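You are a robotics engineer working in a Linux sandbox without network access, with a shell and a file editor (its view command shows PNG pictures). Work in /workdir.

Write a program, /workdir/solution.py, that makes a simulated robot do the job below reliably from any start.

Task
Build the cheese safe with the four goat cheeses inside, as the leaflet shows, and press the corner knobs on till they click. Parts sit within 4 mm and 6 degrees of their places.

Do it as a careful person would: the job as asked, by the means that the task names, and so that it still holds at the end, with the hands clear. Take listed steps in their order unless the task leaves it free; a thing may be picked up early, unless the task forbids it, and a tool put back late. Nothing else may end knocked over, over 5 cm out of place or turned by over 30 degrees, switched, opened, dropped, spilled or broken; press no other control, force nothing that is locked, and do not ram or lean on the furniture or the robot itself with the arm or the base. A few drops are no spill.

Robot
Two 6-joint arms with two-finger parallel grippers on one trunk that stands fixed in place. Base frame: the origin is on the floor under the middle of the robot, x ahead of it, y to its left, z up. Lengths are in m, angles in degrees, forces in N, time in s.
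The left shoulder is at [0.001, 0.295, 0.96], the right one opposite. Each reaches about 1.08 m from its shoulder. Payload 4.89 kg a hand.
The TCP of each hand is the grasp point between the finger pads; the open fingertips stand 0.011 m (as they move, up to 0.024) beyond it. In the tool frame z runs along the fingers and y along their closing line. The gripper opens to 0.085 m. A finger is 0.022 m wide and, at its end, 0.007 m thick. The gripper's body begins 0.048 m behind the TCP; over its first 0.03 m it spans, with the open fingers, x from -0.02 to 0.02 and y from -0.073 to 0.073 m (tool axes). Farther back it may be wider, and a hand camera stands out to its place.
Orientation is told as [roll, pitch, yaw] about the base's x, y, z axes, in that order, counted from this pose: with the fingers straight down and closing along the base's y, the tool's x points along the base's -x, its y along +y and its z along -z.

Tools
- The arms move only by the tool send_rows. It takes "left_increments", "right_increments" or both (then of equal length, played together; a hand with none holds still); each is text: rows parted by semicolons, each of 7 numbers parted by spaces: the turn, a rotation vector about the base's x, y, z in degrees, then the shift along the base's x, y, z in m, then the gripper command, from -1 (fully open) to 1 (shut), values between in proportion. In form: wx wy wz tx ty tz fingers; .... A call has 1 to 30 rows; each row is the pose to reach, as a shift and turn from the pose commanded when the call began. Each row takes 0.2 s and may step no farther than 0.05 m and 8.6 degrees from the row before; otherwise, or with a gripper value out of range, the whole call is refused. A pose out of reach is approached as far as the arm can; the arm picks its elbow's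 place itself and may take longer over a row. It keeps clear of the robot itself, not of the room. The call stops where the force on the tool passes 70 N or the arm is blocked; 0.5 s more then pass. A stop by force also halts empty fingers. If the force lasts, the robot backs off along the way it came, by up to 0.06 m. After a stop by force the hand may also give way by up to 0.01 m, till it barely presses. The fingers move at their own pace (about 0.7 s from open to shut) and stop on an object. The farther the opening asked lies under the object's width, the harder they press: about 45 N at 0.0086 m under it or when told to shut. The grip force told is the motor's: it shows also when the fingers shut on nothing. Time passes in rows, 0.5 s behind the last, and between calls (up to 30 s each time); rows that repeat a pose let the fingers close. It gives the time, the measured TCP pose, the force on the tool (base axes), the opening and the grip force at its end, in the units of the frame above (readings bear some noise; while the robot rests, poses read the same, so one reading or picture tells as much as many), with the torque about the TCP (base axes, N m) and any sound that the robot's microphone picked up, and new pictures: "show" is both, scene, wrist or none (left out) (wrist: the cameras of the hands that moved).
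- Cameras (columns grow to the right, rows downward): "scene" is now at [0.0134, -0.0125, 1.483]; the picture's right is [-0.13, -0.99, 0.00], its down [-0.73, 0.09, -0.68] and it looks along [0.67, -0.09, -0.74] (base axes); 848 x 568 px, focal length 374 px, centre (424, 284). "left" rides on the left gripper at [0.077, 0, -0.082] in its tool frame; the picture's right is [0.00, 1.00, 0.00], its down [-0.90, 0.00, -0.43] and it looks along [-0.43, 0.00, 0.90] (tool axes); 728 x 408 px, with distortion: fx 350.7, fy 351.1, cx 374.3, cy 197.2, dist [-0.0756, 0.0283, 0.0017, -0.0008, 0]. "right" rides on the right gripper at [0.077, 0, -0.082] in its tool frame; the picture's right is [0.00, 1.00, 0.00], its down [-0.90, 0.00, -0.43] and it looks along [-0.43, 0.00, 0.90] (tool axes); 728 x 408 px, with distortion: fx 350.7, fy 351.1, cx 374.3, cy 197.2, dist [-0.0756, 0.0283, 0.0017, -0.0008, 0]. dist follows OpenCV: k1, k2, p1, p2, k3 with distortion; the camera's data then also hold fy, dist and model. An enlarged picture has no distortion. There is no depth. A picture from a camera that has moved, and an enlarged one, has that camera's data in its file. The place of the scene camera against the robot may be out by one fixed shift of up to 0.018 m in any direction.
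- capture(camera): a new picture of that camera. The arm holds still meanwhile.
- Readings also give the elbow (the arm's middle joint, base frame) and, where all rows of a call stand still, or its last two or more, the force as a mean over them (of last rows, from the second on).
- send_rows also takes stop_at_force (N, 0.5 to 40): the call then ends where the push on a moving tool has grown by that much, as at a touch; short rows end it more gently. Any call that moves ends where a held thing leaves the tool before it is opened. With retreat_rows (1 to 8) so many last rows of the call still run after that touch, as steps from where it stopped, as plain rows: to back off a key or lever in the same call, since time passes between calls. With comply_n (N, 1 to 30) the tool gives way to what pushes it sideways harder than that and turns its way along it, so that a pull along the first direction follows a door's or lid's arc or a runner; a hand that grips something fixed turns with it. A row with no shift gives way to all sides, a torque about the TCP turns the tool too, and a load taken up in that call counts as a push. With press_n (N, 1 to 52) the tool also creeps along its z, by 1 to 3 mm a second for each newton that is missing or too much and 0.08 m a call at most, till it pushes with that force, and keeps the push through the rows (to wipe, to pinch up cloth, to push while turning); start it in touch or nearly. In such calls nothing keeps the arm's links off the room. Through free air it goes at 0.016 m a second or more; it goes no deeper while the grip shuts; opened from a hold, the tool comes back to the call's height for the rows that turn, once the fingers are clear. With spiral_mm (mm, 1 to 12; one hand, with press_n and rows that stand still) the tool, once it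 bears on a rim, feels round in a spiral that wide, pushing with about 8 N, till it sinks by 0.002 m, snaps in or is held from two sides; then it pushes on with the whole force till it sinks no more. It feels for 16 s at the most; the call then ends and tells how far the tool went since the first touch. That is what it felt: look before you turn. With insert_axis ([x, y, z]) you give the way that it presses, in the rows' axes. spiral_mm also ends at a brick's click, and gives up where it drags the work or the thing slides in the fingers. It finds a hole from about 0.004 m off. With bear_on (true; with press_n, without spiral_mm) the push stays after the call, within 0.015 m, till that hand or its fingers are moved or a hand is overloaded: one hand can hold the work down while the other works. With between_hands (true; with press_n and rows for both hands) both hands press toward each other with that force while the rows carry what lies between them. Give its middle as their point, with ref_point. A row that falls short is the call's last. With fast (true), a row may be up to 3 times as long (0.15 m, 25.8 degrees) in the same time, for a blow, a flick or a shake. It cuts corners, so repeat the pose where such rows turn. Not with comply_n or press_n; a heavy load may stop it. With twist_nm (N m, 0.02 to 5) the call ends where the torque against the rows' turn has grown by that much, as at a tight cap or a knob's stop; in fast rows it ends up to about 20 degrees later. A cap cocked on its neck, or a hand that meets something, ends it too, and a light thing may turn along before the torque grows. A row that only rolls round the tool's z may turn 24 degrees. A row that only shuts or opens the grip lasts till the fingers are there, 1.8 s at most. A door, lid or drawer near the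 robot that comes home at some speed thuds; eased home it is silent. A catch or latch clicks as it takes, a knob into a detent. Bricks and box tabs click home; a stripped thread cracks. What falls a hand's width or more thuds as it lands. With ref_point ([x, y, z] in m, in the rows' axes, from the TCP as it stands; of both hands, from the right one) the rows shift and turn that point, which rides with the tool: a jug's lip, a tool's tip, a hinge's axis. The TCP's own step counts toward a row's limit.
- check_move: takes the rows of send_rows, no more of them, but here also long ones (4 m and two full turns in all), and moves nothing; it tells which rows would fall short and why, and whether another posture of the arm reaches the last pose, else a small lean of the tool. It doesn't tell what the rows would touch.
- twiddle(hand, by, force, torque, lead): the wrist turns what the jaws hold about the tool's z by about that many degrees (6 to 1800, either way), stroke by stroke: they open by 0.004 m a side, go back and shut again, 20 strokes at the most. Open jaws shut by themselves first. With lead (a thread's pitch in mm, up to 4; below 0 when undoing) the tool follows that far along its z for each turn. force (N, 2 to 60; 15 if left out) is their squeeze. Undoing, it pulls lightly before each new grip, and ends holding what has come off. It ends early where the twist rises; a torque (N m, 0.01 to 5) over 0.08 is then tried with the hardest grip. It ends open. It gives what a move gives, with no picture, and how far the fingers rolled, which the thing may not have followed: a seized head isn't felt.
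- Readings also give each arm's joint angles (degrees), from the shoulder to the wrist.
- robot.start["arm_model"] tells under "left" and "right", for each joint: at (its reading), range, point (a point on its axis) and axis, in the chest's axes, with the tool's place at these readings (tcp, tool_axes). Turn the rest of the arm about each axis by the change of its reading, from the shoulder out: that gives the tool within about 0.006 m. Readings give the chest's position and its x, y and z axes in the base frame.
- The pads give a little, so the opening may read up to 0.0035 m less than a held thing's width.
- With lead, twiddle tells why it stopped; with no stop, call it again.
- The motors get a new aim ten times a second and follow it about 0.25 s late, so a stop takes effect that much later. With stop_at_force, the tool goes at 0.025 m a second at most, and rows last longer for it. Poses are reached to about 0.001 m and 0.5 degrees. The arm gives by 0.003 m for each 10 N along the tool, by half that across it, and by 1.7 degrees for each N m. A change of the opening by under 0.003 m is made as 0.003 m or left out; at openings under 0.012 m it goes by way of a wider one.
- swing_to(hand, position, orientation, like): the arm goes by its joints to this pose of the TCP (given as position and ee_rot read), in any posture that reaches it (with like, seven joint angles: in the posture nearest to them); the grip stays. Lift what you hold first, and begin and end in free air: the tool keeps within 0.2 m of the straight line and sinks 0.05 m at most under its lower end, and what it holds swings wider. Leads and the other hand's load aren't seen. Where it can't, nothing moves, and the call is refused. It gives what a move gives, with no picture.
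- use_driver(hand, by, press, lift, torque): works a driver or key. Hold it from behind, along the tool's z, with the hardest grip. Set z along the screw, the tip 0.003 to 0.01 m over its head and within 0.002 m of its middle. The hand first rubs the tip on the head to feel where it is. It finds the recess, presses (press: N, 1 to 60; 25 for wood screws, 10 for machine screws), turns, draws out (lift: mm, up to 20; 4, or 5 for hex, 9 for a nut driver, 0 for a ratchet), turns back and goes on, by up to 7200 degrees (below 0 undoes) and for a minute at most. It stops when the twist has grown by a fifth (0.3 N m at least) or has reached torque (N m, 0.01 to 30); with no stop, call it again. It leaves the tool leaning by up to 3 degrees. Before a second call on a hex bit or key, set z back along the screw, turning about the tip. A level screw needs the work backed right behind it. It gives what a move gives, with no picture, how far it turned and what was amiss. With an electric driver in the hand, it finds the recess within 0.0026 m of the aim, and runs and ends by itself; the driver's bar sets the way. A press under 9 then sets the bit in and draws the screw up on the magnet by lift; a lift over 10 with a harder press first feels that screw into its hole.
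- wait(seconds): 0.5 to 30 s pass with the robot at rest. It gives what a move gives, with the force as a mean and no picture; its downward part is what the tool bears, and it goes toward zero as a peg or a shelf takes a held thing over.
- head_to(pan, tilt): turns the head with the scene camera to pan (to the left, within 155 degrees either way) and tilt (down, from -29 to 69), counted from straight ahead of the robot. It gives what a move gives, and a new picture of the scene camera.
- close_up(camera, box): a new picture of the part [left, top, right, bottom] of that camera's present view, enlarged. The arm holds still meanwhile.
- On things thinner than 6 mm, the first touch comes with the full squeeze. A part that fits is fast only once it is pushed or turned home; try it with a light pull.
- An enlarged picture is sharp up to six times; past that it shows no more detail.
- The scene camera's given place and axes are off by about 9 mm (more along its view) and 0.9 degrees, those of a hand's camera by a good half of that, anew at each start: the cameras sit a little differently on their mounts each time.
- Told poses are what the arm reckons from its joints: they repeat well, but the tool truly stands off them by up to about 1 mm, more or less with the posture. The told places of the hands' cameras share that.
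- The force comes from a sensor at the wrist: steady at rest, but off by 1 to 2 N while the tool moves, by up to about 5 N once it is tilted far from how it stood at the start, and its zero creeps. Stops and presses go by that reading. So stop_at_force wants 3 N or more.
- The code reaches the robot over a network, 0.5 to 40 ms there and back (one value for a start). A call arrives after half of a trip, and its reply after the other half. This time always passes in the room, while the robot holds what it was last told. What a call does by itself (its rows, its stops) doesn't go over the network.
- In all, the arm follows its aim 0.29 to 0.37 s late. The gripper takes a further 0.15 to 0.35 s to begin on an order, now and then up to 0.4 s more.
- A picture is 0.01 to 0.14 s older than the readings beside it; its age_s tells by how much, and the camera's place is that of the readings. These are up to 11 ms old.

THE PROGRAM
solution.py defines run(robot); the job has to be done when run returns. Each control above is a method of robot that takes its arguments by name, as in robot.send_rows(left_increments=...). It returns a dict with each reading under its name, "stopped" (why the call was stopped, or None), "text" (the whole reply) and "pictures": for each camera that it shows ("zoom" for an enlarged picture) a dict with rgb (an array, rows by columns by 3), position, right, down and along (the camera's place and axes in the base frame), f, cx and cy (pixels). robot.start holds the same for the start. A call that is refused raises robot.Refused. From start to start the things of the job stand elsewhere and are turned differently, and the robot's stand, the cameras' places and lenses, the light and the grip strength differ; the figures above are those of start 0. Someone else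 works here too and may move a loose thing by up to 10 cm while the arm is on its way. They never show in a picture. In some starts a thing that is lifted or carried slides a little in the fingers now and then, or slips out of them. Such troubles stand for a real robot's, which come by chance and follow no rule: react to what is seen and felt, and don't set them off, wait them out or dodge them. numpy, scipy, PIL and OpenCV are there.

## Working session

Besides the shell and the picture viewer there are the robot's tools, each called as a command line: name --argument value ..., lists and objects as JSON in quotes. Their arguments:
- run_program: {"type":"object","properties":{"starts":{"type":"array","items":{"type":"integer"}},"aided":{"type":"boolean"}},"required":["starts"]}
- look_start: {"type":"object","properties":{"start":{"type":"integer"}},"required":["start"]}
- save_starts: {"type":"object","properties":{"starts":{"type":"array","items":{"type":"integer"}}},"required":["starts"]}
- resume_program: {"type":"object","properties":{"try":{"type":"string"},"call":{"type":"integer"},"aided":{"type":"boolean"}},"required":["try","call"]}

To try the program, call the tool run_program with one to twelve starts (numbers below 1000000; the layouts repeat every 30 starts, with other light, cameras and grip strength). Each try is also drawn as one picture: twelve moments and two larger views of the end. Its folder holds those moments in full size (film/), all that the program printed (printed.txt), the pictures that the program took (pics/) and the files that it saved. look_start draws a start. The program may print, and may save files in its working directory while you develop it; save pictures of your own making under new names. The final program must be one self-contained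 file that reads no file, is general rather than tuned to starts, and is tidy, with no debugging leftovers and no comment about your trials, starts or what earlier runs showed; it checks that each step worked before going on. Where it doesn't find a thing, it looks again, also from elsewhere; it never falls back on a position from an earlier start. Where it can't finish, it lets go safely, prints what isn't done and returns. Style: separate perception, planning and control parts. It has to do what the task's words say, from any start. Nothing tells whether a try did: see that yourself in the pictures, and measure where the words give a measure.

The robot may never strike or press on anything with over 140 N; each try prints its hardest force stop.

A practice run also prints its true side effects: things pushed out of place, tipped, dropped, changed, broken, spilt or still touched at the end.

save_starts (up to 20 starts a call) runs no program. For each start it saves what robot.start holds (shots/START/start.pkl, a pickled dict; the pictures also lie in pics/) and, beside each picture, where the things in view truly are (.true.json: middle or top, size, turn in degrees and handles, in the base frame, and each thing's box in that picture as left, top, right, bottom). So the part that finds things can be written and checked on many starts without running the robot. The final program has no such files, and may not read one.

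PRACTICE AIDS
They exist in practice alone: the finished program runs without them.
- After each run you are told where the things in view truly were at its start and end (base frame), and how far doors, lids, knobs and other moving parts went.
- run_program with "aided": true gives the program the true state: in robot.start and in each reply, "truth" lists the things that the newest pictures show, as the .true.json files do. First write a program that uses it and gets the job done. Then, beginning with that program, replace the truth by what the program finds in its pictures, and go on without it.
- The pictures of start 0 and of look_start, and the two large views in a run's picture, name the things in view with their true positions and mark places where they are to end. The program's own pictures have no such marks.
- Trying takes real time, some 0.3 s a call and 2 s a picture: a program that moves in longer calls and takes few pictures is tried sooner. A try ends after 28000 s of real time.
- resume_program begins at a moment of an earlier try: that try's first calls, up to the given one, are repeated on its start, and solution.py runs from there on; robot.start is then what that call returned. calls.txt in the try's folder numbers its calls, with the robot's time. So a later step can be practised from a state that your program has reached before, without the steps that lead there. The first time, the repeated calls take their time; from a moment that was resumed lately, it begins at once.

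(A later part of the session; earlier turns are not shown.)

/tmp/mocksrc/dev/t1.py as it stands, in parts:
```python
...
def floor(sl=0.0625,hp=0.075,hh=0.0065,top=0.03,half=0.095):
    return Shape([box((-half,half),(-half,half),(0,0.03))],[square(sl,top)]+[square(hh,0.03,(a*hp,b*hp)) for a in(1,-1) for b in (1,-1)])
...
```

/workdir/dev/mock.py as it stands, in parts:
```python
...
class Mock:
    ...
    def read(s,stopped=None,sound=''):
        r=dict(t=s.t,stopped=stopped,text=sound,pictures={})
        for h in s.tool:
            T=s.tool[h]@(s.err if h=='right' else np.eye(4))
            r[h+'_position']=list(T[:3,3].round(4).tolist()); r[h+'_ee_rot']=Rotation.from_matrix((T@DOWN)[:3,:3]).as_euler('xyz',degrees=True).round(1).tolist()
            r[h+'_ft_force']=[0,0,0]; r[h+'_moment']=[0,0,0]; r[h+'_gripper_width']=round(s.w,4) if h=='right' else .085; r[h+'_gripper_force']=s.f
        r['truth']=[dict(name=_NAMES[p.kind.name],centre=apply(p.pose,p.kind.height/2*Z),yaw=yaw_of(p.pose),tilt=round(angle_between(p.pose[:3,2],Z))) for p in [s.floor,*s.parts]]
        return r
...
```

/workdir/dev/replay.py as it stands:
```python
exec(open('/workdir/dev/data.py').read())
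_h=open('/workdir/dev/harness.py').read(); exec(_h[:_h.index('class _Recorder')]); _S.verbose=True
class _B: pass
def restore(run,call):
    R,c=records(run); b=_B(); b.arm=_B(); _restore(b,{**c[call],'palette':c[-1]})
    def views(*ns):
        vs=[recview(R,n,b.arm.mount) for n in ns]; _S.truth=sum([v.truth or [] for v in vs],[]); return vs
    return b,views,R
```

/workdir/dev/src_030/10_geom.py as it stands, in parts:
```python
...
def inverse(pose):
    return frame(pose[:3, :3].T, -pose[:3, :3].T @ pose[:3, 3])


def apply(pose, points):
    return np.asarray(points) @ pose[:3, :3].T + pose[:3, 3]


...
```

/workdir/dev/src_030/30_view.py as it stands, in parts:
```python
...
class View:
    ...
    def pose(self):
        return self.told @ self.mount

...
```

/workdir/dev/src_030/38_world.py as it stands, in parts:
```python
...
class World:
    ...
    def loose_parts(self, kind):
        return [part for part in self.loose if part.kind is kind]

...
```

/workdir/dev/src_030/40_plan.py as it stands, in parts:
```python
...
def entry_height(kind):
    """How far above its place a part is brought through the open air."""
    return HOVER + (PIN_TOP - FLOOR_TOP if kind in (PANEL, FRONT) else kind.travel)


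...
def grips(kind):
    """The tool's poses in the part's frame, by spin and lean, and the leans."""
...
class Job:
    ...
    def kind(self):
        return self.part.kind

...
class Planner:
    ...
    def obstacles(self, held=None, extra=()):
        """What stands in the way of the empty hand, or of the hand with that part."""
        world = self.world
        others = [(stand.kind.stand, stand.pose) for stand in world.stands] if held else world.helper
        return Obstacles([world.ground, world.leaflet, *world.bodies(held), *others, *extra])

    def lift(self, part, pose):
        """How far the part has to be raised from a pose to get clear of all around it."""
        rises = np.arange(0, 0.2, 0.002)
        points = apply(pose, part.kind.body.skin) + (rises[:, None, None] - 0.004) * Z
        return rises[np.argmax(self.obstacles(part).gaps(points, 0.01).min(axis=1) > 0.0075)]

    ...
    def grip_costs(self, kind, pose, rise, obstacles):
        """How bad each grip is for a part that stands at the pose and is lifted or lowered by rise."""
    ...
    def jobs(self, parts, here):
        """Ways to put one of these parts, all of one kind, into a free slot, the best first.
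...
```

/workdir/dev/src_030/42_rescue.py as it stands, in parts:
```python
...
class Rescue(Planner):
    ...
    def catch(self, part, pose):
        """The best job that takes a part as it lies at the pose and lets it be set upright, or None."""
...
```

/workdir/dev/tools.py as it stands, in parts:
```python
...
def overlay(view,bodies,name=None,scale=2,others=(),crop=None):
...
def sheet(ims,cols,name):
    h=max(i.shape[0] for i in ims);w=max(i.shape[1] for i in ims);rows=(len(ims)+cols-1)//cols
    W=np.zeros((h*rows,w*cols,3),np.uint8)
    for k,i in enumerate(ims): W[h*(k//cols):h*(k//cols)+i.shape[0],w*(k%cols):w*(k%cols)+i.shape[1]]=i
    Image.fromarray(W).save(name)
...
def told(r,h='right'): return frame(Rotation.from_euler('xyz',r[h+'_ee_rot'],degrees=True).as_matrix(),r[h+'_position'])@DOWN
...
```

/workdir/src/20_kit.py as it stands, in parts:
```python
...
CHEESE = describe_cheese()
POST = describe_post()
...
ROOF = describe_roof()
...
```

run_program --starts '[402,403,404,405,406,407]' --aided true

```text
start 402: the program ran to its end; ended at 662 s after 304 calls; force stops 0; side effects: none; picture: runs/032_start402/film.png
truly, at the start (base frame, m): cheese safe floor middle [0.816, -0.263, 0.757], turned -45.0 degrees; drying rack middle [0.676, 0.023, 0.776], turned -45.0 degrees; goat cheese middle [0.848, -0.443, 0.753], turned -45.0 degrees; goat cheese middle [0.905, -0.499, 0.753], turned -45.0 degrees; goat cheese middle [0.962, -0.556, 0.753], turned -45.0 degrees; goat cheese middle [1.019, -0.612, 0.753], turned -45.0 degrees; grooved post middle [0.894, -0.39, 0.82], turned -45.0 degrees; grooved post middle [0.933, -0.428, 0.82], turned -45.0 degrees; grooved post middle [0.936, -0.347, 0.82], turned -45.0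 degrees; grooved post middle [0.975, -0.386, 0.82], turned -45.0 degrees; gauze panel middle [0.475, -0.013, 0.801], turned 45.0 degrees; gauze panel middle [0.515, -0.052, 0.801], turned 45.0 degrees; gauze panel middle [0.555, -0.092, 0.801], turned 45.0 degrees; front panel middle [0.598, -0.135, 0.801], turned 45.0 degrees; safe roof middle [1.093, -0.467, 0.762], turned -45.0 degrees; corner knob middle [0.601, -0.202, 0.753], turned -45.0 degrees
truly, at the end (base frame, m): cheese safe floor middle [0.816, -0.263, 0.757], turned -45.0 degrees; drying rack middle [0.814, -0.263, 0.806], turned -46.0 degrees; goat cheese middle [0.815, -0.216, 0.794], turned -45.0 degrees; goat cheese middle [0.816, -0.31, 0.794], turned -26.0 degrees; goat cheese middle [0.862, -0.263, 0.794], turned -27.0 degrees; goat cheese middle [0.768, -0.263, 0.794], turned -30.0 degrees; grooved post middle [0.922, -0.262, 0.831], turned 135.0 degrees; grooved post middle [0.815, -0.157, 0.831], turned -135.0 degrees; grooved post middle [0.816, -0.369, 0.831], turned 45.0 degrees; grooved post middle [0.71, -0.263, 0.831], turned -45.0 degrees; gauze panel middle [0.869, -0.21, 0.831], turned -45.0 degrees; gauze panel middle [0.763, -0.21, 0.831], turned 45.0 degrees; gauze panel middle [0.869, -0.315, 0.831], turned 45.0 degrees; front panel middle [0.76, -0.32, 0.831], turned -45.0 degrees; safe roof middle [1.093, -0.467, 0.762], turned -45.0 degrees; corner knob middle [0.601, -0.202, 0.753], turned -45.0 degrees
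mount (4.2 3.7 -2.6 mm; 0.0 0.0 -0.2) q 0.97 floor [ 0.8156 -0.2631  0.7425] err(-0.3 0.2 0.5; yaw 90.3 tilt 0)
found {'rack': 1, 'chees': 4, 'post': 4, 'gauze': 3, 'front': 1, 'roof': 1, 'knob': 4}
drop plan {('post', 3): 0.22, ('post', 1): 0.23, ('gauz', 0): 0.19}
DROPPED ('post', 1) at 0.23 [-0.0051 -0.0002  0.1224]
Trying again: the post has slipped out of the fingers.
DROPPED ('post', 3) at 0.22 [0.0402 0.113  0.064 ]
Trying again: the post has slipped out of the fingers.
DROPPED ('gauz', 0) at 0.18 [-0.2178 -0.0002  0.1707]
Trying again: the gauze panel has slipped out of the fingers.
practice stop _Done
end: calls 304 t 661.8 cpu 140

start 403: the program ran to its end; ended at 642 s after 304 calls; force stops 0; side effects: none; picture: runs/032_start403/film.png
truly, at the start (base frame, m): cheese safe floor middle [0.816, -0.279, 0.757], turned -45.0 degrees; drying rack middle [0.678, 0.007, 0.776], turned -45.0 degrees; goat cheese middle [0.848, -0.459, 0.753], turned -45.0 degrees; goat cheese middle [0.904, -0.516, 0.753], turned -45.0 degrees; goat cheese middle [0.961, -0.573, 0.753], turned -45.0 degrees; goat cheese middle [1.017, -0.629, 0.753], turned -45.0 degrees; grooved post middle [0.893, -0.406, 0.82], turned -45.0 degrees; grooved post middle [0.932, -0.445, 0.82], turned -45.0 degrees; grooved post middle [0.936, -0.364, 0.82], turned -45.0 degrees; grooved post middle [0.975, -0.403, 0.82], turned -45.0 degrees; gauze panel middle [0.476, -0.027, 0.801], turned 45.0 degrees; gauze panel middle [0.516, -0.067, 0.801], turned 45.0 degrees; gauze panel middle [0.555, -0.107, 0.801], turned 45.0 degrees; front panel middle [0.599, -0.15, 0.801], turned 45.0 degrees; safe roof middle [1.091, -0.484, 0.762], turned -45.0 degrees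; corner knob middle [0.601, -0.218, 0.753], turned -45.0 degrees
truly, at the end (base frame, m): cheese safe floor middle [0.816, -0.279, 0.757], turned -45.0 degrees; drying rack middle [0.816, -0.279, 0.806], turned -45.0 degrees; goat cheese middle [0.815, -0.233, 0.794], turned -45.0 degrees; goat cheese middle [0.815, -0.327, 0.794], turned -29.0 degrees; goat cheese middle [0.862, -0.279, 0.794], turned -45.0 degrees; goat cheese middle [0.769, -0.28, 0.794], turned -44.0 degrees; grooved post middle [0.922, -0.279, 0.831], turned 135.0 degrees; grooved post middle [0.816, -0.173, 0.831], turned -135.0 degrees; grooved post middle [0.816, -0.385, 0.831], turned 45.0 degrees; grooved post middle [0.71, -0.279, 0.831], turned -45.0 degrees; gauze panel middle [0.869, -0.226, 0.831], turned -45.0 degrees; gauze panel middle [0.869, -0.332, 0.831], turned 45.0 degrees; gauze panel middle [0.762, -0.226, 0.831], turned 45.0 degrees; front panel middle [0.76, -0.336, 0.831], turned -45.0 degrees; safe roof middle [1.091, -0.484, 0.762], turned -45.0 degrees; corner knob middle [0.601, -0.218, 0.753], turned -45.0 degrees
mount (-4.8 -2.2 12.5 mm; -0.2 0.1 0.0) q 0.95 floor [ 0.8149 -0.2793  0.7416] err(-0.9 0.5 -0.4; yaw 90.1 tilt 0)
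found {'rack': 1, 'chees': 4, 'post': 4, 'gauze': 3, 'front': 1, 'roof': 1, 'knob': 4}
drop plan {('post', 3): 0.16, ('post', 2): 0.15, ('gauz', 0): 0.12, ('fron', 0): 0.18}
DROPPED ('post', 2) at 0.12 [0.1237 0.0444 0.0492]
Trying again: the post has slipped out of the fingers.
DROPPED ('post', 3) at 0.15 [-0.1494  0.0985  0.1424]
Trying again: the post has slipped out of the fingers.
DROPPED ('gauz', 0) at 0.10 [-0.3239  0.0028  0.1201]
Trying again: the gauze panel has slipped out of the fingers.
DROPPED ('fron', 0) at 0.17 [-0.2651  0.0036  0.1801]
Trying again: the front panel has slipped out of the fingers.
practice stop _Done
end: calls 304 t 642.4 cpu 136

start 404: the program ran to its end; ended at 701 s after 340 calls; force stops 0; side effects: none; picture: runs/032_start404/film.png
truly, at the start (base frame, m): cheese safe floor middle [0.816, -0.284, 0.757], turned -45.0 degrees; drying rack middle [0.679, 0.002, 0.776], turned -45.0 degrees; goat cheese middle [0.848, -0.465, 0.753], turned -45.0 degrees; goat cheese middle [0.904, -0.521, 0.753], turned -45.0 degrees; goat cheese middle [0.961, -0.578, 0.753], turned -45.0 degrees; goat cheese middle [1.017, -0.635, 0.753], turned -45.0 degrees; grooved post middle [0.894, -0.412, 0.82], turned -45.0 degrees; grooved post middle [0.933, -0.451, 0.82], turned -45.0 degrees; grooved post middle [0.936, -0.369, 0.82], turned -45.0 degrees; grooved post middle [0.975, -0.408, 0.82], turned -45.0 degrees; gauze panel middle [0.477, -0.032, 0.801], turned 45.0 degrees; gauze panel middle [0.517, -0.072, 0.801], turned 45.0 degrees; gauze panel middle [0.556, -0.111, 0.801], turned 45.0 degrees; front panel middle [0.599, -0.155, 0.801], turned 45.0 degrees; safe roof middle [1.092, -0.49, 0.762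], turned -45.0 degrees; corner knob middle [0.602, -0.222, 0.753], turned -45.0 degrees
truly, at the end (base frame, m): cheese safe floor middle [0.816, -0.284, 0.757], turned -45.0 degrees; drying rack middle [0.816, -0.284, 0.806], turned -45.0 degrees; goat cheese middle [0.816, -0.331, 0.794], turned 48.0 degrees; goat cheese middle [0.817, -0.238, 0.794], turned -45.0 degrees; goat cheese middle [0.863, -0.284, 0.794], turned -28.0 degrees; goat cheese middle [0.77, -0.285, 0.794], turned -43.0 degrees; grooved post middle [0.922, -0.284, 0.831], turned 135.0 degrees; grooved post middle [0.816, -0.178, 0.831], turned -135.0 degrees; grooved post middle [0.816, -0.39, 0.831], turned 45.0 degrees; grooved post middle [0.71, -0.284, 0.831], turned -45.0 degrees; gauze panel middle [0.764, -0.231, 0.831], turned 45.0 degrees; gauze panel middle [0.869, -0.337, 0.831], turned 45.0 degrees; gauze panel middle [0.869, -0.232, 0.831], turned -45.0 degrees; front panel middle [0.759, -0.341, 0.831], turned -45.0 degrees; safe roof middle [1.092, -0.49, 0.762], turned -45.0 degrees; corner knob middle [0.602, -0.222, 0.753], turned -45.0 degrees
mount (1.6 6.6 0.7 mm; 0.0 0.1 -0.2) q 0.98 floor [ 0.815  -0.2839  0.7426] err(-0.7 0.8 0.6; yaw 90.0 tilt 0)
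found {'rack': 1, 'chees': 4, 'post': 4, 'gauze': 3, 'front': 1, 'roof': 1, 'knob': 4}
drop plan {('post', 3): 0.17, ('post', 1): 0.16, ('gauz', 0): 0.21, ('fron', 0): 0.2}
Trying again: a cheese can't be reached.
Trying again: a cheese can't be reached.
Trying again: a cheese can't be reached.
Trying again: a cheese can't be reached.
Trying again: a cheese can't be reached.
Trying again: a cheese can't be reached.
FAILED cheese a cheese can't be reached
DROPPED ('post', 1) at 0.15 [0.0814 0.0036 0.0933]
Trying again: the post has slipped out of the fingers.
Trying again: a cheese can't be reached.
Trying again: a cheese can't be reached.
Trying again: a cheese can't be reached.
Trying again: a cheese can't be reached.
Trying again: a cheese can't be reached.
Trying again: a cheese can't be reached.
FAILED cheese a cheese can't be reached
DROPPED ('post', 3) at 0.13 [0.1113 0.0627 0.0543]
Trying again: the post has slipped out of the fingers.
DROPPED ('gauz', 0) at 0.20 [-0.1949  0.0079  0.1597]
Trying again: the gauze panel has slipped out of the fingers.
DROPPED ('fron', 0) at 0.19 [-0.1794  0.041   0.1393]
Trying again: the front panel has slipped out of the fingers.
practice stop _Done
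end: calls 340 t 700.5 cpu 158

start 405: the program ran to its end; ended at 371 s after 198 calls; force stops 0; side effects: none; picture: runs/032_start405/film.png
truly, at the start (base frame, m): cheese safe floor middle [0.816, -0.261, 0.757], turned -45.0 degrees; drying rack middle [0.68, 0.027, 0.776], turned -45.0 degrees; goat cheese middle [0.847, -0.441, 0.753], turned -45.0 degrees; goat cheese middle [0.903, -0.498, 0.753], turned -45.0 degrees; goat cheese middle [0.959, -0.555, 0.753], turned -45.0 degrees; goat cheese middle [1.016, -0.612, 0.753], turned -45.0 degrees; grooved post middle [0.893, -0.388, 0.82], turned -45.0 degrees; grooved post middle [0.932, -0.428, 0.82], turned -45.0 degrees; grooved post middle [0.936, -0.346, 0.82], turned -45.0 degrees; grooved post middle [0.975, -0.385, 0.82], turned -45.0 degrees; gauze panel middle [0.478, -0.007, 0.801], turned 45.0 degrees; gauze panel middle [0.518, -0.047, 0.801], turned 45.0 degrees; gauze panel middle [0.557, -0.086, 0.801], turned 45.0 degrees; front panel middle [0.6, -0.13, 0.801], turned 45.0 degrees; safe roof middle [1.091, -0.467, 0.762], turned -45.0 degrees; corner knob middle [0.602, -0.198, 0.753], turned -45.0 degrees
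truly, at the end (base frame, m): cheese safe floor middle [0.816, -0.261, 0.757], turned -45.0 degrees; drying rack middle [0.816, -0.26, 0.806], turned -45.0 degrees; goat cheese middle [0.816, -0.308, 0.794], turned -47.0 degrees; goat cheese middle [0.816, -0.215, 0.794], turned -45.0 degrees; goat cheese middle [0.863, -0.261, 0.794], turned -45.0 degrees; goat cheese middle [0.769, -0.261, 0.794], turned -43.0 degrees; grooved post middle [0.867, -0.368, 0.752], turned 138.0 degrees; grooved post middle [0.71, -0.26, 0.831], turned -45.0 degrees; grooved post middle [0.815, -0.367, 0.831], turned 44.0 degrees; grooved post middle [0.817, -0.155, 0.831], turned -135.0 degrees; gauze panel middle [0.478, -0.007, 0.801], turned 45.0 degrees; gauze panel middle [0.518, -0.047, 0.801], turned 45.0 degrees; gauze panel middle [0.557, -0.086, 0.801], turned 45.0 degrees; front panel middle [0.6, -0.13, 0.801], turned 45.0 degrees; safe roof middle [1.091, -0.467, 0.762], turned -45.0 degrees; corner knob middle [0.602, -0.198, 0.753], turned -45.0 degrees
mount (-2.5 -0.7 -4.5 mm; 0.1 -0.2 -0.2) q 0.95 floor [ 0.8159 -0.2613  0.7426] err(-0.3 -0.1 0.6; yaw 89.7 tilt 0)
found {'rack': 1, 'chees': 4, 'post': 4, 'gauze': 3, 'front': 1, 'roof': 1, 'knob': 4}
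 MISSED rack [0.6807 0.0264 0.817 ]
drop plan {('post', 2): 0.18, ('post', 3): 0.12, ('gauz', 1): 0.16, ('fron', 0): 0.22}
DROPPED ('post', 2) at 0.14 [0.1058 0.0575 0.0532]
Trying again: the post has slipped out of the fingers.
Trying again: a post can't be reached.
Trying again: a post can't be reached.
Trying again: a post can't be reached.
Trying again: a post can't be reached.
Trying again: a post can't be reached.
Trying again: a post can't be reached.
FAILED post a post can't be reached
Stopped because a post can't be reached.
Not in place: 1 x post, 3 x gauze panel, 1 x front panel, 1 x roof, 4 x knob.
end: calls 198 t 370.8 cpu 109

start 406: the program ran to its end; ended at 433 s after 230 calls; force stops 0; side effects: none; picture: runs/032_start406/film.png
truly, at the start (base frame, m): cheese safe floor middle [0.826, -0.294, 0.757], turned -45.0 degrees; drying rack middle [0.687, -0.008, 0.776], turned -45.0 degrees; goat cheese middle [0.859, -0.474, 0.753], turned -45.0 degrees; goat cheese middle [0.916, -0.53, 0.753], turned -45.0 degrees; goat cheese middle [0.972, -0.586, 0.753], turned -45.0 degrees; goat cheese middle [1.029, -0.643, 0.753], turned -45.0 degrees; grooved post middle [0.905, -0.421, 0.82], turned -45.0 degrees; grooved post middle [0.944, -0.459, 0.82], turned -45.0 degrees; grooved post middle [0.947, -0.378, 0.82], turned -45.0 degrees; grooved post middle [0.986, -0.417, 0.82], turned -45.0 degrees; gauze panel middle [0.486, -0.043, 0.801], turned 45.0 degrees; gauze panel middle [0.526, -0.083, 0.801], turned 45.0 degrees; gauze panel middle [0.565, -0.122, 0.801], turned 45.0 degrees; front panel middle [0.609, -0.165, 0.801], turned 45.0 degrees; safe roof middle [1.103, -0.498, 0.762], turned -45.0 degrees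; corner knob middle [0.612, -0.233, 0.753], turned -45.0 degrees
truly, at the end (base frame, m): cheese safe floor middle [0.826, -0.293, 0.757], turned -45.0 degrees; drying rack middle [0.827, -0.293, 0.806], turned -45.0 degrees; goat cheese middle [0.826, -0.247, 0.794], turned -28.0 degrees; goat cheese middle [0.826, -0.34, 0.794], turned -29.0 degrees; goat cheese middle [0.872, -0.293, 0.794], turned -44.0 degrees; goat cheese middle [0.779, -0.294, 0.794], turned -43.0 degrees; grooved post middle [0.932, -0.293, 0.831], turned 135.0 degrees; grooved post middle [0.964, -0.313, 0.752], turned 139.0 degrees; grooved post middle [0.72, -0.293, 0.831], turned -45.0 degrees; grooved post middle [0.826, -0.187, 0.831], turned -134.0 degrees; gauze panel middle [0.486, -0.043, 0.801], turned 45.0 degrees; gauze panel middle [0.526, -0.083, 0.801], turned 45.0 degrees; gauze panel middle [0.566, -0.122, 0.801], turned 45.0 degrees; front panel middle [0.609, -0.165, 0.801], turned 45.0 degrees; safe roof middle [1.103, -0.498, 0.762], turned -45.0 degrees; corner knob middle [0.612, -0.233, 0.753], turned -45.0 degrees
mount (2.0 -0.7 -9.8 mm; 0.2 0.3 -0.3) q 0.95 floor [ 0.8266 -0.2914  0.7417] err(2.2 1.4 -0.3; yaw 90.3 tilt 0)
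found {'rack': 1, 'chees': 4, 'post': 4, 'gauze': 3, 'front': 1, 'roof': 1, 'knob': 4}
drop plan {('post', 0): 0.12, ('post', 3): 0.11, ('gauz', 2): 0.15}
DROPPED ('post', 0) at 0.10 [0.1149 0.0279 0.1142]
Trying again: the post has slipped out of the fingers.
DROPPED ('post', 3) at 0.09 [0.1619 0.0149 0.0569]
Trying again: the post has slipped out of the fingers.
Trying again: the post has slipped out of the fingers.
Trying again: a post can't be reached.
Trying again: a post can't be reached.
Trying again: a post can't be reached.
Trying again: a post can't be reached.
Trying again: a post can't be reached.
Trying again: a post can't be reached.
FAILED post a post can't be reached
Stopped because a post can't be reached.
Not in place: 1 x post, 3 x gauze panel, 1 x front panel, 1 x roof, 4 x knob.
end: calls 230 t 432.8 cpu 110

start 407: the program ran to its end; ended at 637 s after 298 calls; force stops 0; side effects: none; picture: runs/032_start407/film.png
truly, at the start (base frame, m): cheese safe floor middle [0.814, -0.274, 0.757], turned -44.0 degrees; drying rack middle [0.673, 0.011, 0.776], turned -44.0 degrees; goat cheese middle [0.847, -0.454, 0.753], turned -44.0 degrees; goat cheese middle [0.905, -0.51, 0.753], turned -44.0 degrees; goat cheese middle [0.962, -0.566, 0.753], turned -44.0 degrees; goat cheese middle [1.019, -0.622, 0.753], turned -44.0 degrees; grooved post middle [0.893, -0.4, 0.82], turned -44.0 degrees; grooved post middle [0.932, -0.439, 0.82], turned -44.0 degrees; grooved post middle [0.935, -0.357, 0.82], turned -44.0 degrees; grooved post middle [0.974, -0.396, 0.82], turned -44.0 degrees; gauze panel middle [0.472, -0.025, 0.801], turned 46.0 degrees; gauze panel middle [0.512, -0.065, 0.801], turned 46.0 degrees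; gauze panel middle [0.552, -0.104, 0.801], turned 46.0 degrees; front panel middle [0.595, -0.146, 0.801], turned 46.0 degrees; safe roof middle [1.092, -0.476, 0.762], turned -44.0 degrees; corner knob middle [0.599, -0.214, 0.753], turned -44.0 degrees
truly, at the end (base frame, m): cheese safe floor middle [0.814, -0.274, 0.757], turned -44.0 degrees; drying rack middle [0.814, -0.274, 0.806], turned -44.0 degrees; goat cheese middle [0.813, -0.227, 0.794], turned -41.0 degrees; goat cheese middle [0.815, -0.321, 0.794], turned -28.0 degrees; goat cheese middle [0.86, -0.273, 0.794], turned -27.0 degrees; goat cheese middle [0.768, -0.275, 0.794], turned -26.0 degrees; grooved post middle [0.92, -0.273, 0.831], turned 136.0 degrees; grooved post middle [0.815, -0.38, 0.831], turned 45.0 degrees; grooved post middle [0.813, -0.168, 0.831], turned -135.0 degrees; grooved post middle [0.708, -0.275, 0.831], turned -44.0 degrees; gauze panel middle [0.76, -0.221, 0.831], turned 46.0 degrees; gauze panel middle [0.867, -0.327, 0.831], turned 46.0 degrees; gauze panel middle [0.866, -0.221, 0.831], turned 136.0 degrees; front panel middle [0.758, -0.331, 0.831], turned -45.0 degrees; safe roof middle [1.092, -0.476, 0.762], turned -44.0 degrees; corner knob middle [0.599, -0.214, 0.753], turned -44.0 degrees
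mount (0.5 -2.4 -3.3 mm; 0.0 0.2 -0.5) q 0.98 floor [ 0.8136 -0.2732  0.7421] err(0.3 0.9 0.2; yaw 89.6 tilt 0)
found {'rack': 1, 'chees': 4, 'post': 4, 'gauze': 3, 'front': 1, 'roof': 1, 'knob': 4}
drop plan {('post', 3): 0.17, ('post', 0): 0.2, ('gauz', 1): 0.2}
DROPPED ('post', 0) at 0.19 [ 0.0842 -0.0212  0.1058]
Trying again: the post has slipped out of the fingers.
DROPPED ('post', 3) at 0.16 [ 0.0946 -0.0411  0.048 ]
Trying again: the post has slipped out of the fingers.
Trying again: the gauze panel has slipped out of the fingers.
DROPPED ('gauz', 1) at 0.19 [-0.2164  0.0083  0.166 ]
Trying again: the gauze panel has slipped out of the fingers.
practice stop _Done
end: calls 298 t 636.8 cpu 137
```

```bash
cd /workdir; grep -n -E "cheese|MISHAP|FAILED|== call" runs/032_start404/log.txt | cut -c1-210 | sed -n 1,90p
```

```text
25:  facings cheese [119] False
26:  found cheese 0 0.8889 351.0 3
27:  facings cheese [95] False
28:  found cheese 0 0.8558 312.0 3
29:  facings cheese [111] False
30:  found cheese 0 0.8761 339.0 2
31:  facings cheese [105] False
32:  found cheese 0 0.8716 327.0 2
61:   cheese [ 0.1501 -0.1052 -0.0001] 0.0 err(-1.2 -0.5 0.5; yaw 0.0 tilt 0)
62:   cheese [ 0.2299 -0.1051 -0.0002] 0.0 err(-0.6 -0.4 0.5; yaw 0.0 tilt 0)
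63:   cheese [ 0.3106 -0.1051 -0.0002] 0.0 err(-0.6 -0.4 0.5; yaw 0.0 tilt 0)
64:   cheese [ 0.3908 -0.1055 -0.0002] 0.0 err(-0.2 -0.0 0.5; yaw 0.0 tilt 0)
77:== call 16 t 19 cpu 13 built 0
97:== call 25 t 45 cpu 15 built 1
98:  job cheese 1 15 105 0 128.2389
100:  job cheese 1 0 120 5 129.0056
102:  job cheese 1 0 315 -15 139.2661
104:  job cheese 1 75 45 5 147.9154
107:  facings cheese [-143] False
108:  facings cheese [132] False
109:  found cheese 0 0.9626 321.0 1
110: loose cheese q 0.96/321 (-7.2 12.9 -0.0 mm; 0.0 0.0 0.0) err(7.9 -13.8 0.5; yaw -3.0 tilt 0)
111:  job cheese 1 0 120 15 126.473
113:  job cheese 1 15 105 10 130.3208
115:  job cheese 1 75 45 5 145.968
117:  job cheese 1 0 300 -35 153.7238
120:  facings cheese [-140] False
121:  facings cheese [140] False
122:  found cheese 0 1.0 312.0 1
123: loose cheese q 1.00/312 (-8.1 13.5 0.0 mm; 0.0 0.0 0.0) err(-0.2 -0.3 0.5; yaw -3.0 tilt 0)
124:  job cheese 3 0 135 0 158.7588
126:  job cheese 3 15 105 0 167.6138
128:  job cheese 3 345 345 -5 178.9244
130:  job cheese 3 45 255 0 187.1138
133:  facings cheese [132] False
134: loose cheese q 0.94/339 (0.3 0.2 0.1 mm; 0.0 0.0 -0.0) err(-0.4 -0.2 0.6; yaw 0.0 tilt 0)
140: held cheese q 0.93/342 [0.93] [342.] vs grip (-0.4 0.1 -0.4 mm; -0.1 -0.1 0.0) err(-0.6 0.3 0.0; yaw 0.1 tilt 0)
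143:  gap cheese (0, 0) -0.0017
146: placed cheese 3 q 0.95/300 (0.1 0.0 -0.1 mm; -0.0 -0.0 0.0) err(-1.4 -0.8 0.8; yaw -0.0 tilt 0)
147:== call 39 t 83 cpu 32 built 2
148:  job cheese 2 0 45 5 213.2081
150:  job cheese 2 0 60 5 216.1391
152:  job cheese 2 15 195 -5 220.0613
154:  job cheese 2 0 240 -5 225.3267
157:  facings cheese [141] False
158: loose cheese q 0.96/339 (-0.1 -0.2 -0.1 mm; 0.0 0.0 -0.0) err(-0.6 -0.6 0.4; yaw 0.0 tilt 0)
164: held cheese q 0.89/378 [0.89] [378.] vs grip (-0.1 -0.3 0.3 mm; -0.0 0.1 -0.0) err(-0.7 -1.0 0.3; yaw 0.1 tilt 0)
167:  gap cheese (0, 0) -0.0013
170: placed cheese 2 q 0.88/339 (-0.3 -0.5 -0.3 mm; 0.0 -0.0 0.0) err(-0.4 -1.0 0.8; yaw -17.0 tilt 0)
171: placed cheese 3 q 0.96/153 (0.5 -0.1 -0.1 mm; 0.0 0.0 0.0) err(-1.3 -1.0 0.8; yaw 0.0 tilt 0)
172:== call 49 t 107 cpu 38 built 3
173:  job cheese 0 0 60 25 283.4188
175:  job cheese 0 0 30 20 284.235
177:  job cheese 0 30 180 -25 288.886
179:  job cheese 0 0 240 -25 292.5422
182:  facings cheese [131] False
183: loose cheese q 0.95/324 (-0.4 0.3 -0.5 mm; 0.0 0.0 -0.0) err(-0.7 0.3 0.0; yaw 0.0 tilt 0)
189: held cheese q 0.83/327 [0.83] [327.] vs grip (0.2 1.0 0.1 mm; -0.5 0.3 0.0) err(-0.4 1.0 0.3; yaw -0.1 tilt 0)
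192:  gap cheese (0, 0) -0.0015
195: placed cheese 0 q 1.00/228 (0.2 -0.8 -0.2 mm; -0.1 -0.0 0.0) err(-1.4 0.1 0.8; yaw -2.0 tilt 0)
196: placed cheese 2 q 0.97/105 (0.1 -0.2 -0.7 mm; -0.0 0.0 -0.0) err(-0.4 -0.4 0.9; yaw -17.0 tilt 0)
197: placed cheese 3 q 0.94/96 (0.0 -0.5 -0.4 mm; -0.0 -0.0 -0.0) err(-1.4 -0.3 0.8; yaw -0.0 tilt 0)
198:== call 59 t 130 cpu 43 built 4
199: MISHAP a cheese can't be reached
202: placed cheese 0 q 0.91/171 (0.7 0.0 -0.3 mm; 0.0 0.0 -0.0) err(-1.9 -0.8 1.0; yaw -2.0 tilt 0)
203: placed cheese 2 q 0.95/123 (-0.1 -0.1 -0.2 mm; 0.0 0.0 -0.0) err(-1.0 -1.3 1.0; yaw -17.0 tilt 0)
204: placed cheese 3 q 0.92/159 (0.4 0.2 -0.1 mm; 0.0 0.0 -0.0) err(-1.9 -1.3 1.0; yaw 0.0 tilt 0)
205:== call 61 t 132 cpu 43 built 4
206: MISHAP a cheese can't be reached
209: placed cheese 0 q 0.88/174 (0.6 -0.1 -0.3 mm; 0.0 0.0 0.0) err(-1.8 -0.8 0.9; yaw -2.0 tilt 0)
210: placed cheese 2 q 0.93/123 (-0.2 -0.2 -0.2 mm; 0.0 0.0 0.0) err(-0.9 -1.2 0.8; yaw -17.0 tilt 0)
211: placed cheese 3 q 1.00/162 (0.3 0.1 -0.2 mm; 0.0 0.0 0.0) err(-1.9 -1.2 0.8; yaw 0.0 tilt 0)
212:== call 63 t 133 cpu 44 built 4
213: MISHAP a cheese can't be reached
216: placed cheese 0 q 0.91/171 (0.5 -0.1 -0.3 mm; 0.0 0.0 0.0) err(-1.7 -0.7 0.9; yaw -2.0 tilt 0)
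217: placed cheese 2 q 0.95/123 (-0.1 -0.2 -0.2 mm; 0.0 0.0 0.0) err(-0.8 -1.1 0.8; yaw -17.0 tilt 0)
218: placed cheese 3 q 0.96/159 (0.3 0.2 -0.2 mm; 0.0 -0.0 -0.0) err(-1.7 -1.2 0.8; yaw 0.0 tilt 0)
219:== call 65 t 134 cpu 44 built 4
220: MISHAP a cheese can't be reached
223: placed cheese 0 q 0.91/171 (0.5 -0.1 -0.3 mm; 0.0 0.0 -0.0) err(-1.3 -0.4 1.0; yaw -2.0 tilt 0)
224: placed cheese 2 q 0.98/123 (-0.0 -0.2 -0.1 mm; 0.0 0.0 -0.0) err(-0.4 -0.8 0.9; yaw -17.0 tilt 0)
225: placed cheese 3 q 0.96/159 (0.3 0.2 -0.2 mm; 0.0 -0.0 0.0) err(-1.3 -0.9 1.0; yaw 0.0 tilt 0)
226:== call 67 t 136 cpu 44 built 4
227: MISHAP a cheese can't be reached
230: placed cheese 0 q 0.91/171 (0.5 -0.0 -0.3 mm; 0.0 0.0 -0.0) err(-1.4 -0.4 1.0; yaw -2.0 tilt 0)
231: placed cheese 2 q 0.95/123 (-0.0 -0.2 -0.1 mm; 0.0 0.0 0.0) err(-0.5 -0.8 1.0; yaw -17.0 tilt 0)
232: placed cheese 3 q 0.96/159 (0.3 0.1 -0.2 mm; 0.0 0.0 0.0) err(-1.5 -0.8 1.0; yaw 0.0 tilt 0)
233:== call 69 t 137 cpu 45 built 4
234: MISHAP a cheese can't be reached
237: placed cheese 0 q 0.88/174 (0.6 -0.0 -0.3 mm; 0.0 0.0 -0.0) err(-2.0 -0.9 1.0; yaw -2.0 tilt 0)
```

```bash
cd /workdir; for r in 032_start405 031_start394 031_start395; do echo $r; awk '/== call/{n++} n>=1&&n<=2' runs/$r/log.txt | cut -c1-260 | head -26; done
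```

```text
032_start405
== call 16 t 19 cpu 14 built 0
  job rack 0 0 45 0 190.4664
  option 18.5965 8
  job rack 0 0 60 0 191.2164
   #17 33.5 send_rows n6  [0.6793, 0.026, 0.8709] [0.1, 0.1, -0.1] F [-0.5, 0.5, -0.4] M [-0.07, -0.08, 0.01] w 0.0399 0.1  
   #18 capture
  facings rack [1640, -1630] False
 loose rack q 0.90/4708 (-0.2 1.0 0.1 mm; 0.0 0.0 0.0) err(0.9 0.0 1.1; yaw -0.3 tilt 0)
   #19 36.4 send_rows n3 {'stop_at_force': 4} [0.6809, 0.0266, 0.8171] [0.2, -0.1, -0.1] F [0.3, 0.6, -0.6] M [-0.09, 0.05, 0.02] w 0.0399 0.0  
   #20 37.8 send_rows n1  [0.6809, 0.0266, 0.8171] [0.2, -0.1, -0.1] F [0.0, 0.8, -0.8] M [-0.1, -0.01, 0.02] w 0.0 35.6  
 MISSED rack [0.6807 0.0264 0.817 ]
   #21 39.6 send_rows n3  [0.6811, 0.0261, 0.8706] [-0.3, 0.0, -0.6] F [0.7, 0.4, -0.3] M [-0.05, 0.09, -0.01] w 0.0399 0.0  
   #22 capture
  facings rack [-1538, -1854] False
  facings rack [1281, -1094] False
  found rack 3 0.881 3871.8146 1
 loose rack q 0.88/3872 (55.7 5.2 -0.6 mm; 0.0 0.0 -1.1) err(0.8 -0.0 0.5; yaw -0.5 tilt 0)
  job rack 0 0 45 0 161.2586
  option 21.2707 11
  job rack 0 0 60 0 161.9013
   #23 42.0 send_rows n2  [0.7233, -0.0096, 0.8709] [0.2, 0.0, -1.6] F [0.7, 0.4, -0.6] M [-0.05, 0.1, -0.02] w 0.0399 0.1  
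   #24 capture
  facings rack [1565, -1495] False
 loose rack q 0.88/4706 (-0.6 0.1 0.1 mm; 0.0 0.0 0.0) err(0.2 0.0 0.6; yaw -0.4 tilt 0)
   #25 44.9 send_rows n3 {'stop_at_force': 4} [0.7236, -0.009, 0.8167] [0.2, -0.1, -1.6] F [1.4, 0.6, 0.6] M [-0.07, 0.2, 0.0] w 0.0399 0.1  
   #26 46.3 send_rows n1  [0.7235, -0.0089, 0.8167] [-0.3, 0.1, -1.6] F [0.4, 0.5, 1.2] M [-0.06, 0.08, 0.01] w 0.0158 43.6  
031_start394
== call 16 t 20 cpu 12 built 0
  job rack 0 0 45 0 190.7724
  option 18.5219 8
  job rack 0 0 60 0 191.4828
   #17 33.6 send_rows n6  [0.6918, 0.0052, 0.8703] [0.2, 0.1, 0.0] F [0.5, -0.1, -0.2] M [-0.01, 0.05, 0.0] w 0.0405 0.1  
   #18 capture
  facings rack [1755, -1684] False
 loose rack q 0.93/4658 (0.5 1.2 0.2 mm; 0.0 0.0 0.0) err(-0.2 0.1 0.3; yaw 0.0 tilt 0)
   #19 36.4 send_rows n3 {'stop_at_force': 4} [0.693, 0.0049, 0.8156] [0.2, -0.1, 0.0] F [0.2, 0.2, -0.3] M [-0.02, 0.02, 0.02] w 0.0405 0.0  
   #20 37.8 send_rows n1  [0.6929, 0.0047, 0.8166] [0.3, -0.1, 0.0] F [0.1, 0.1, -0.1] M [-0.02, 0.01, 0.0] w 0.0 27.8  
 MISSED rack [0.6929 0.0052 0.8163]
   #21 39.8 send_rows n3  [0.693, 0.0049, 0.8706] [-0.2, 0.0, 0.0] F [0.4, 0.3, -0.3] M [-0.03, 0.05, -0.01] w 0.04 0.1  
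   #22 capture
  facings rack [-518, -2017] False
  facings rack [1371, -1481] False
  found rack 0 0.8986 3934.3189 1
 loose rack q 0.90/3934 (49.9 -18.5 0.2 mm; 0.0 0.0 1.4) err(0.2 -0.0 0.5; yaw 0.5 tilt 0)
  job rack 0 0 45 0 159.2497
  option 18.8931 9
  job rack 0 0 60 0 159.9997
   #23 41.9 send_rows n2  [0.7155, -0.0431, 0.8703] [-0.2, 0.0, 1.4] F [0.0, 0.1, -0.7] M [-0.02, 0.01, 0.0] w 0.04 0.1  
   #24 capture
  facings rack [1686, -1739] False
 loose rack q 0.91/4698 (-0.4 -0.1 0.0 mm; 0.0 0.0 -0.0) err(-0.2 -0.1 0.6; yaw 0.5 tilt 0)
   #25 44.8 send_rows n3 {'stop_at_force': 4} [0.7151, -0.0429, 0.8167] [-0.1, 0.0, 1.4] F [0.0, -0.2, -0.5] M [0.03, 0.0, 0.01] w 0.04 0.0  
   #26 46.2 send_rows n1  [0.7151, -0.043, 0.8167] [-0.1, 0.0, 1.4] F [-0.2, -0.5, -0.6] M [0.06, 0.0, 0.03] w 0.0159 36.9  
031_start395
== call 16 t 22 cpu 12 built 0
  job rack 0 0 45 0 190.8962
  option 18.5395 8
  job rack 0 0 60 0 191.6083
   #17 35.5 send_rows n6  [0.6706, 0.0203, 0.8702] [0.0, -0.1, 0.6] F [-0.5, -0.2, -0.5] M [0.02, -0.08, -0.03] w 0.04 0.1  
   #18 capture
  facings rack [1614, -1538] False
 loose rack q 0.90/4602 (0.5 0.4 0.2 mm; 0.0 0.0 -0.0) err(0.3 0.0 0.8; yaw -0.3 tilt 0)
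   #19 38.5 send_rows n3 {'stop_at_force': 4} [0.6713, 0.0196, 0.8168] [0.0, 0.0, 0.6] F [-0.1, 0.7, -0.2] M [-0.13, -0.01, 0.0] w 0.04 0.0  
   #20 39.9 send_rows n1  [0.6713, 0.0196, 0.8167] [0.0, 0.0, 0.6] F [-0.6, 0.5, -0.1] M [-0.09, -0.06, -0.01] w 0.0161 39.8  
drop plan {('gauz', 0): 0.19, ('gauz', 1): 0.12, ('fron', 0): 0.14}
   #21 43.3 send_rows n12  [0.8123, -0.2651, 0.8586] [0.0, -0.1, 0.6] F [0.7, -0.1, -0.2] M [0.01, 0.11, -0.02] w 0.0161 39.8  
   #22 capture
 held rack q 0.33/4831 [0.33] [4831.] vs grip (-0.1 -0.7 -0.3 mm; -0.3 0.2 0.3) err(0.3 -0.4 0.4; yaw -5.1 tilt 0)
 safe q 1.00/986 err(0.5 0.6 0.2; yaw -0.3 tilt 0) part vs seat (-0.2 -0.4 11.5 mm; 0.1 -0.1 -0.1)
   #23 45.8 send_rows n2 {'stop_at_force': 4} [0.8131, -0.265, 0.8467] [0.0, -0.1, 0.6] F [-0.9, 0.1, 1.6] M [0.01, -0.09, 0.01] w 0.0161 39.1 stopped in row 2 (right hand): the force on the tool changed by as much as was asked; the  
  gap rack (0, 0) -0.0004
   #24 47.7 send_rows n4  [0.813, -0.2651, 0.9014] [0.0, -0.2, 0.6] F [-0.1, -0.2, 0.0] M [0.03, 0.0, -0.04] w 0.0405 0.0  
   #25 capture
 placed rack 0 q 0.92/4610 (0.4 0.1 -0.3 mm; 0.0 0.0 4.8) err(-0.4 -0.3 1.2; yaw -5.3 tilt 0)
 MISHAP the rack didn't stay in its place
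   #26 49.9 send_rows n4  [0.7737, -0.2762, 1.0422] [-0.1, 0.2, 16.0] F [-0.4, 0.4, -0.2] M [-0.07, -0.06, -0.05] w 0.0851 0.1  
   #27 capture
== call 27 t 50 cpu 14 built 0
  job rack 0 0 60 0 19.733
  option 2.7782 1
```

```bash
cd /workdir; export OMP_NUM_THREADS=1 OPENBLAS_NUM_THREADS=1; python - <<'E'
exec(open('/workdir/dev/replay.py').read())
b,views,R=restore('032_start404',59)
w=b.world; p=b.planner
for q in w.loose:
    if q.kind in(CHEESE,POST,ROOF): print(q.kind.name,apply(inverse(w.floor),q.pose[:3,3]).round(3))
part,=w.loose_parts(CHEESE)
np.set_printoptions(linewidth=250,precision=0,suppress=True)
c,_=p.grip_costs(CHEESE,part.pose,p.lift(part,part.pose),p.obstacles()); print(p.lift(part,part.pose)); print(grips(CHEESE)[1]); print(np.minimum(c,999).min(axis=0)); print(np.minimum(c,999).min(axis=1))
filled=p.obstacles(part,[(CHEESE.body,w.floor@CHEESE.slots[1])])
c2,_=p.grip_costs(CHEESE,w.floor@CHEESE.slots[1],entry_height(CHEESE),filled); print(np.minimum(c2,999).min(axis=0))
n=0
for cost,job in p.jobs([part],told(R[57][2])): n+=1
print(n)
v,=views(58)
sheet([overlay(x,[(CHEESE.shape,part.pose)],scale=1) for x in views(28,30,32)if 1] if 0 else [v.rgb.astype(np.uint8)],1,'view/t.png')
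E
sed -n 100,135p runs/032_start404/log.txt | cut -c1-200; grep -n -E "job cheese|catch cheese|loose cheese|DROPPED" runs/032_start404/log.txt | tail -12 | cut -c1-200
```

```text
roof [ 0.34   0.05  -0.001]
cheese [ 0.134 -0.079 -0.   ]
post [0.145 0.025 0.   ]
post [ 0.2   -0.035 -0.   ]
post [ 0.144 -0.035  0.   ]
post [ 0.2    0.025 -0.   ]
0.03
[-45 -40 -35 -30 -25 -20 -15 -10  -5   0   5  10  15  20  25  30  35  40  45]
[999. 999. 999. 999. 999. 999. 999. 999. 999. 999. 999. 999. 999. 999. 999. 999. 999. 999. 999.]
[999. 999. 999. 999. 999. 999. 999. 999. 999. 999. 999. 999. 999. 999. 999. 999. 999. 999. 999. 999. 999. 999. 999. 999.]
[4. 4. 4. 4. 4. 4. 4. 3. 3. 3. 4. 4. 4. 4. 4. 4. 4. 4. 4.]
0
  job cheese 1 0 120 5 129.0056
  option 52.0391 7
  job cheese 1 0 315 -15 139.2661
  option 56.2024 8
  job cheese 1 75 45 5 147.9154
   #26 53.0 send_rows n14  [0.8452, -0.4697, 0.8216] [0.0, -4.7, 74.8] F [-0.2, 0.5, -0.1] M [-0.07, -0.05, 0.01] w 0.062 0.1  
   #27 capture
  facings cheese [-143] False
  facings cheese [132] False
  found cheese 0 0.9626 321.0 1
 loose cheese q 0.96/321 (-7.2 12.9 -0.0 mm; 0.0 0.0 0.0) err(7.9 -13.8 0.5; yaw -3.0 tilt 0)
  job cheese 1 0 120 15 126.473
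  option 62.5139 10
  job cheese 1 15 105 10 130.3208
  option 64.3624 11
  job cheese 1 75 45 5 145.968
  option 91.7982 15
  job cheese 1 0 300 -35 153.7238
   #28 59.1 send_rows n2  [0.8466, -0.4667, 0.8221] [0.0, -14.9, 74.8] F [-0.4, 0.6, -0.9] M [-0.07, -0.09, -0.03] w 0.0616 0.1  
   #29 capture
  facings cheese [-140] False
  facings cheese [140] False
  found cheese 0 1.0 312.0 1
 loose cheese q 1.00/312 (-8.1 13.5 0.0 mm; 0.0 0.0 0.0) err(-0.2 -0.3 0.5; yaw -3.0 tilt 0)
  job cheese 3 0 135 0 158.7588
  option 91.0771 17
  job cheese 3 15 105 0 167.6138
  option 87.193 16
  job cheese 3 345 345 -5 178.9244
  option 112.15 17
  job cheese 3 45 255 0 187.1138
   #30 67.7 send_rows n8  [0.9039, -0.5208, 0.8215] [0.2, 0.0, 90.1] F [-0.1, 0.3, -0.1] M [-0.06, -0.02, -0.01] w 0.062 0.0  
   #31 capture
  facings cheese [132] False
 loose cheese q 0.94/339 (0.3 0.2 0.1 mm; 0.0 0.0 -0.0) err(-0.4 -0.2 0.6; yaw 0.0 tilt 0)
   #32 71.5 send_rows n3 {'stop_at_force': 4} [0.904, -0.5206, 0.7678] [-0.2, 0.1, 90.1] F [0.2, 0.2, 0.2] M [-0.04, 0.03, 0.02] w 0.0616 0.0  
158: loose cheese q 0.96/339 (-0.1 -0.2 -0.1 mm; 0.0 0.0 -0.0) err(-0.6 -0.6 0.4; yaw 0.0 tilt 0)
173:  job cheese 0 0 60 25 283.4188
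175:  job cheese 0 0 30 20 284.235
177:  job cheese 0 30 180 -25 288.886
179:  job cheese 0 0 240 -25 292.5422
183: loose cheese q 0.95/324 (-0.4 0.3 -0.5 mm; 0.0 0.0 -0.0) err(-0.7 0.3 0.0; yaw 0.0 tilt 0)
282:DROPPED ('post', 1) at 0.15 [0.0814 0.0036 0.0933]
490:DROPPED ('post', 3) at 0.13 [0.1113 0.0627 0.0543]
585:  job cheese 1 90 45 -10 148.1331
590: loose cheese q 0.92/336 (0.5 0.4 -0.1 mm; 0.0 0.0 -0.0) err(0.3 0.1 0.4; yaw -3.0 tilt 0)
622:DROPPED ('gauz', 0) at 0.20 [-0.1949  0.0079  0.1597]
763:DROPPED ('fron', 0) at 0.19 [-0.1794  0.041   0.1393]Traceback (most recent call last):
  File "<stdin>", line 14, in <module>
  File "<string>", line 7, in views
  File "<string>", line 2936, in recview
KeyError: 'right'
```

```bash
cd /workdir; export OMP_NUM_THREADS=1 OPENBLAS_NUM_THREADS=1; python - <<'E'
import re,glob,numpy as np,os
n=0
for f in sorted(glob.glob('runs/0[1-3]*/log.txt')):
    s=open(f).read(); n+=1
    for m in re.finditer(r' loose (\w+ ?\w*) q ([\d.]+)/\d+ \((\S+) (\S+) (\S+) mm; \S+ \S+ (\S+)\)',s):
        d=np.hypot(float(m[3]),float(m[4]))
        if d>12 and float(m[2])>0.8 and 'DROPPED' not in s[:m.start()]: print(f.split('/')[1],m[1],m[3],m[4],round(d),m[6])
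print(n)
E
python - <<'E'
exec(open('/workdir/dev/replay.py').read())
import time
b,views,R=restore('032_start404',59)
w=b.world; p=b.planner
part,=w.loose_parts(CHEESE)
t=time.time(); print(p.catch(part,part.pose) is not None,time.time()-t)
E
```

```text
012_start325 cheese -66.6 20.4 70 0.0
012_start327 post -54.7 1.3 55 -0.9
012_start327 post -54.3 0.1 54 -1.0
012_start331 post -54.5 0.9 55 -1.1
012_start332 rack -49.4 -16.8 52 -0.4
012_start332 knob 118.8 54.8 131 0.0
012_start332 knob 117.2 54.0 129 0.0
012_start332 knob 114.0 54.4 126 0.0
012_start333 post -54.9 0.9 55 -0.3
013_start334 rack 17.9 -0.5 18 0.0
013_start334 rack 82.9 -2.5 83 -0.1
013_start342 cheese -27.5 12.9 30 -0.0
013_start342 cheese -27.1 12.4 30 -0.0
021_start354 cheese -44.6 22.2 50 0.0
024_start361 cheese -90.0 -2.2 90 0.0
024_start363 rack 41.4 16.2 44 0.1
025_start394 gauze panel -12.3 -0.2 12 -0.1
025_start394 gauze panel 12.2 0.1 12 0.0
025_start398 rack 59.3 -21.1 63 1.6
025_start399 rack -55.2 -4.1 55 6.4
025_start400 rack 16.2 5.3 17 -0.4
025_start400 rack 38.6 13.2 41 -1.2
026_start410 roof -2.7 -67.9 68 1.0
026_start410 roof -1.1 -19.1 19 -0.4
026_start414 knob -10.0 19.2 22 -0.0
026_start414 knob -37.5 68.2 78 -0.0
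026_start415 cheese -43.9 7.4 45 -0.0
031_start394 rack 49.9 -18.5 53 1.4
031_start397 rack 89.9 -10.4 90 -1.3
032_start404 cheese -7.2 12.9 15 0.0
032_start404 cheese -8.1 13.5 16 0.0
032_start405 rack 55.7 5.2 56 -1.1
114
  catches cheese 5 60.2703
 catch cheese cost 60 lean 30 slant (0.0 0.0 0.0 mm; 0.0 0.0 0.0) grip [ 0.0045 -0.0079  0.0267] tilt 30
True 0.25702810287475586
```

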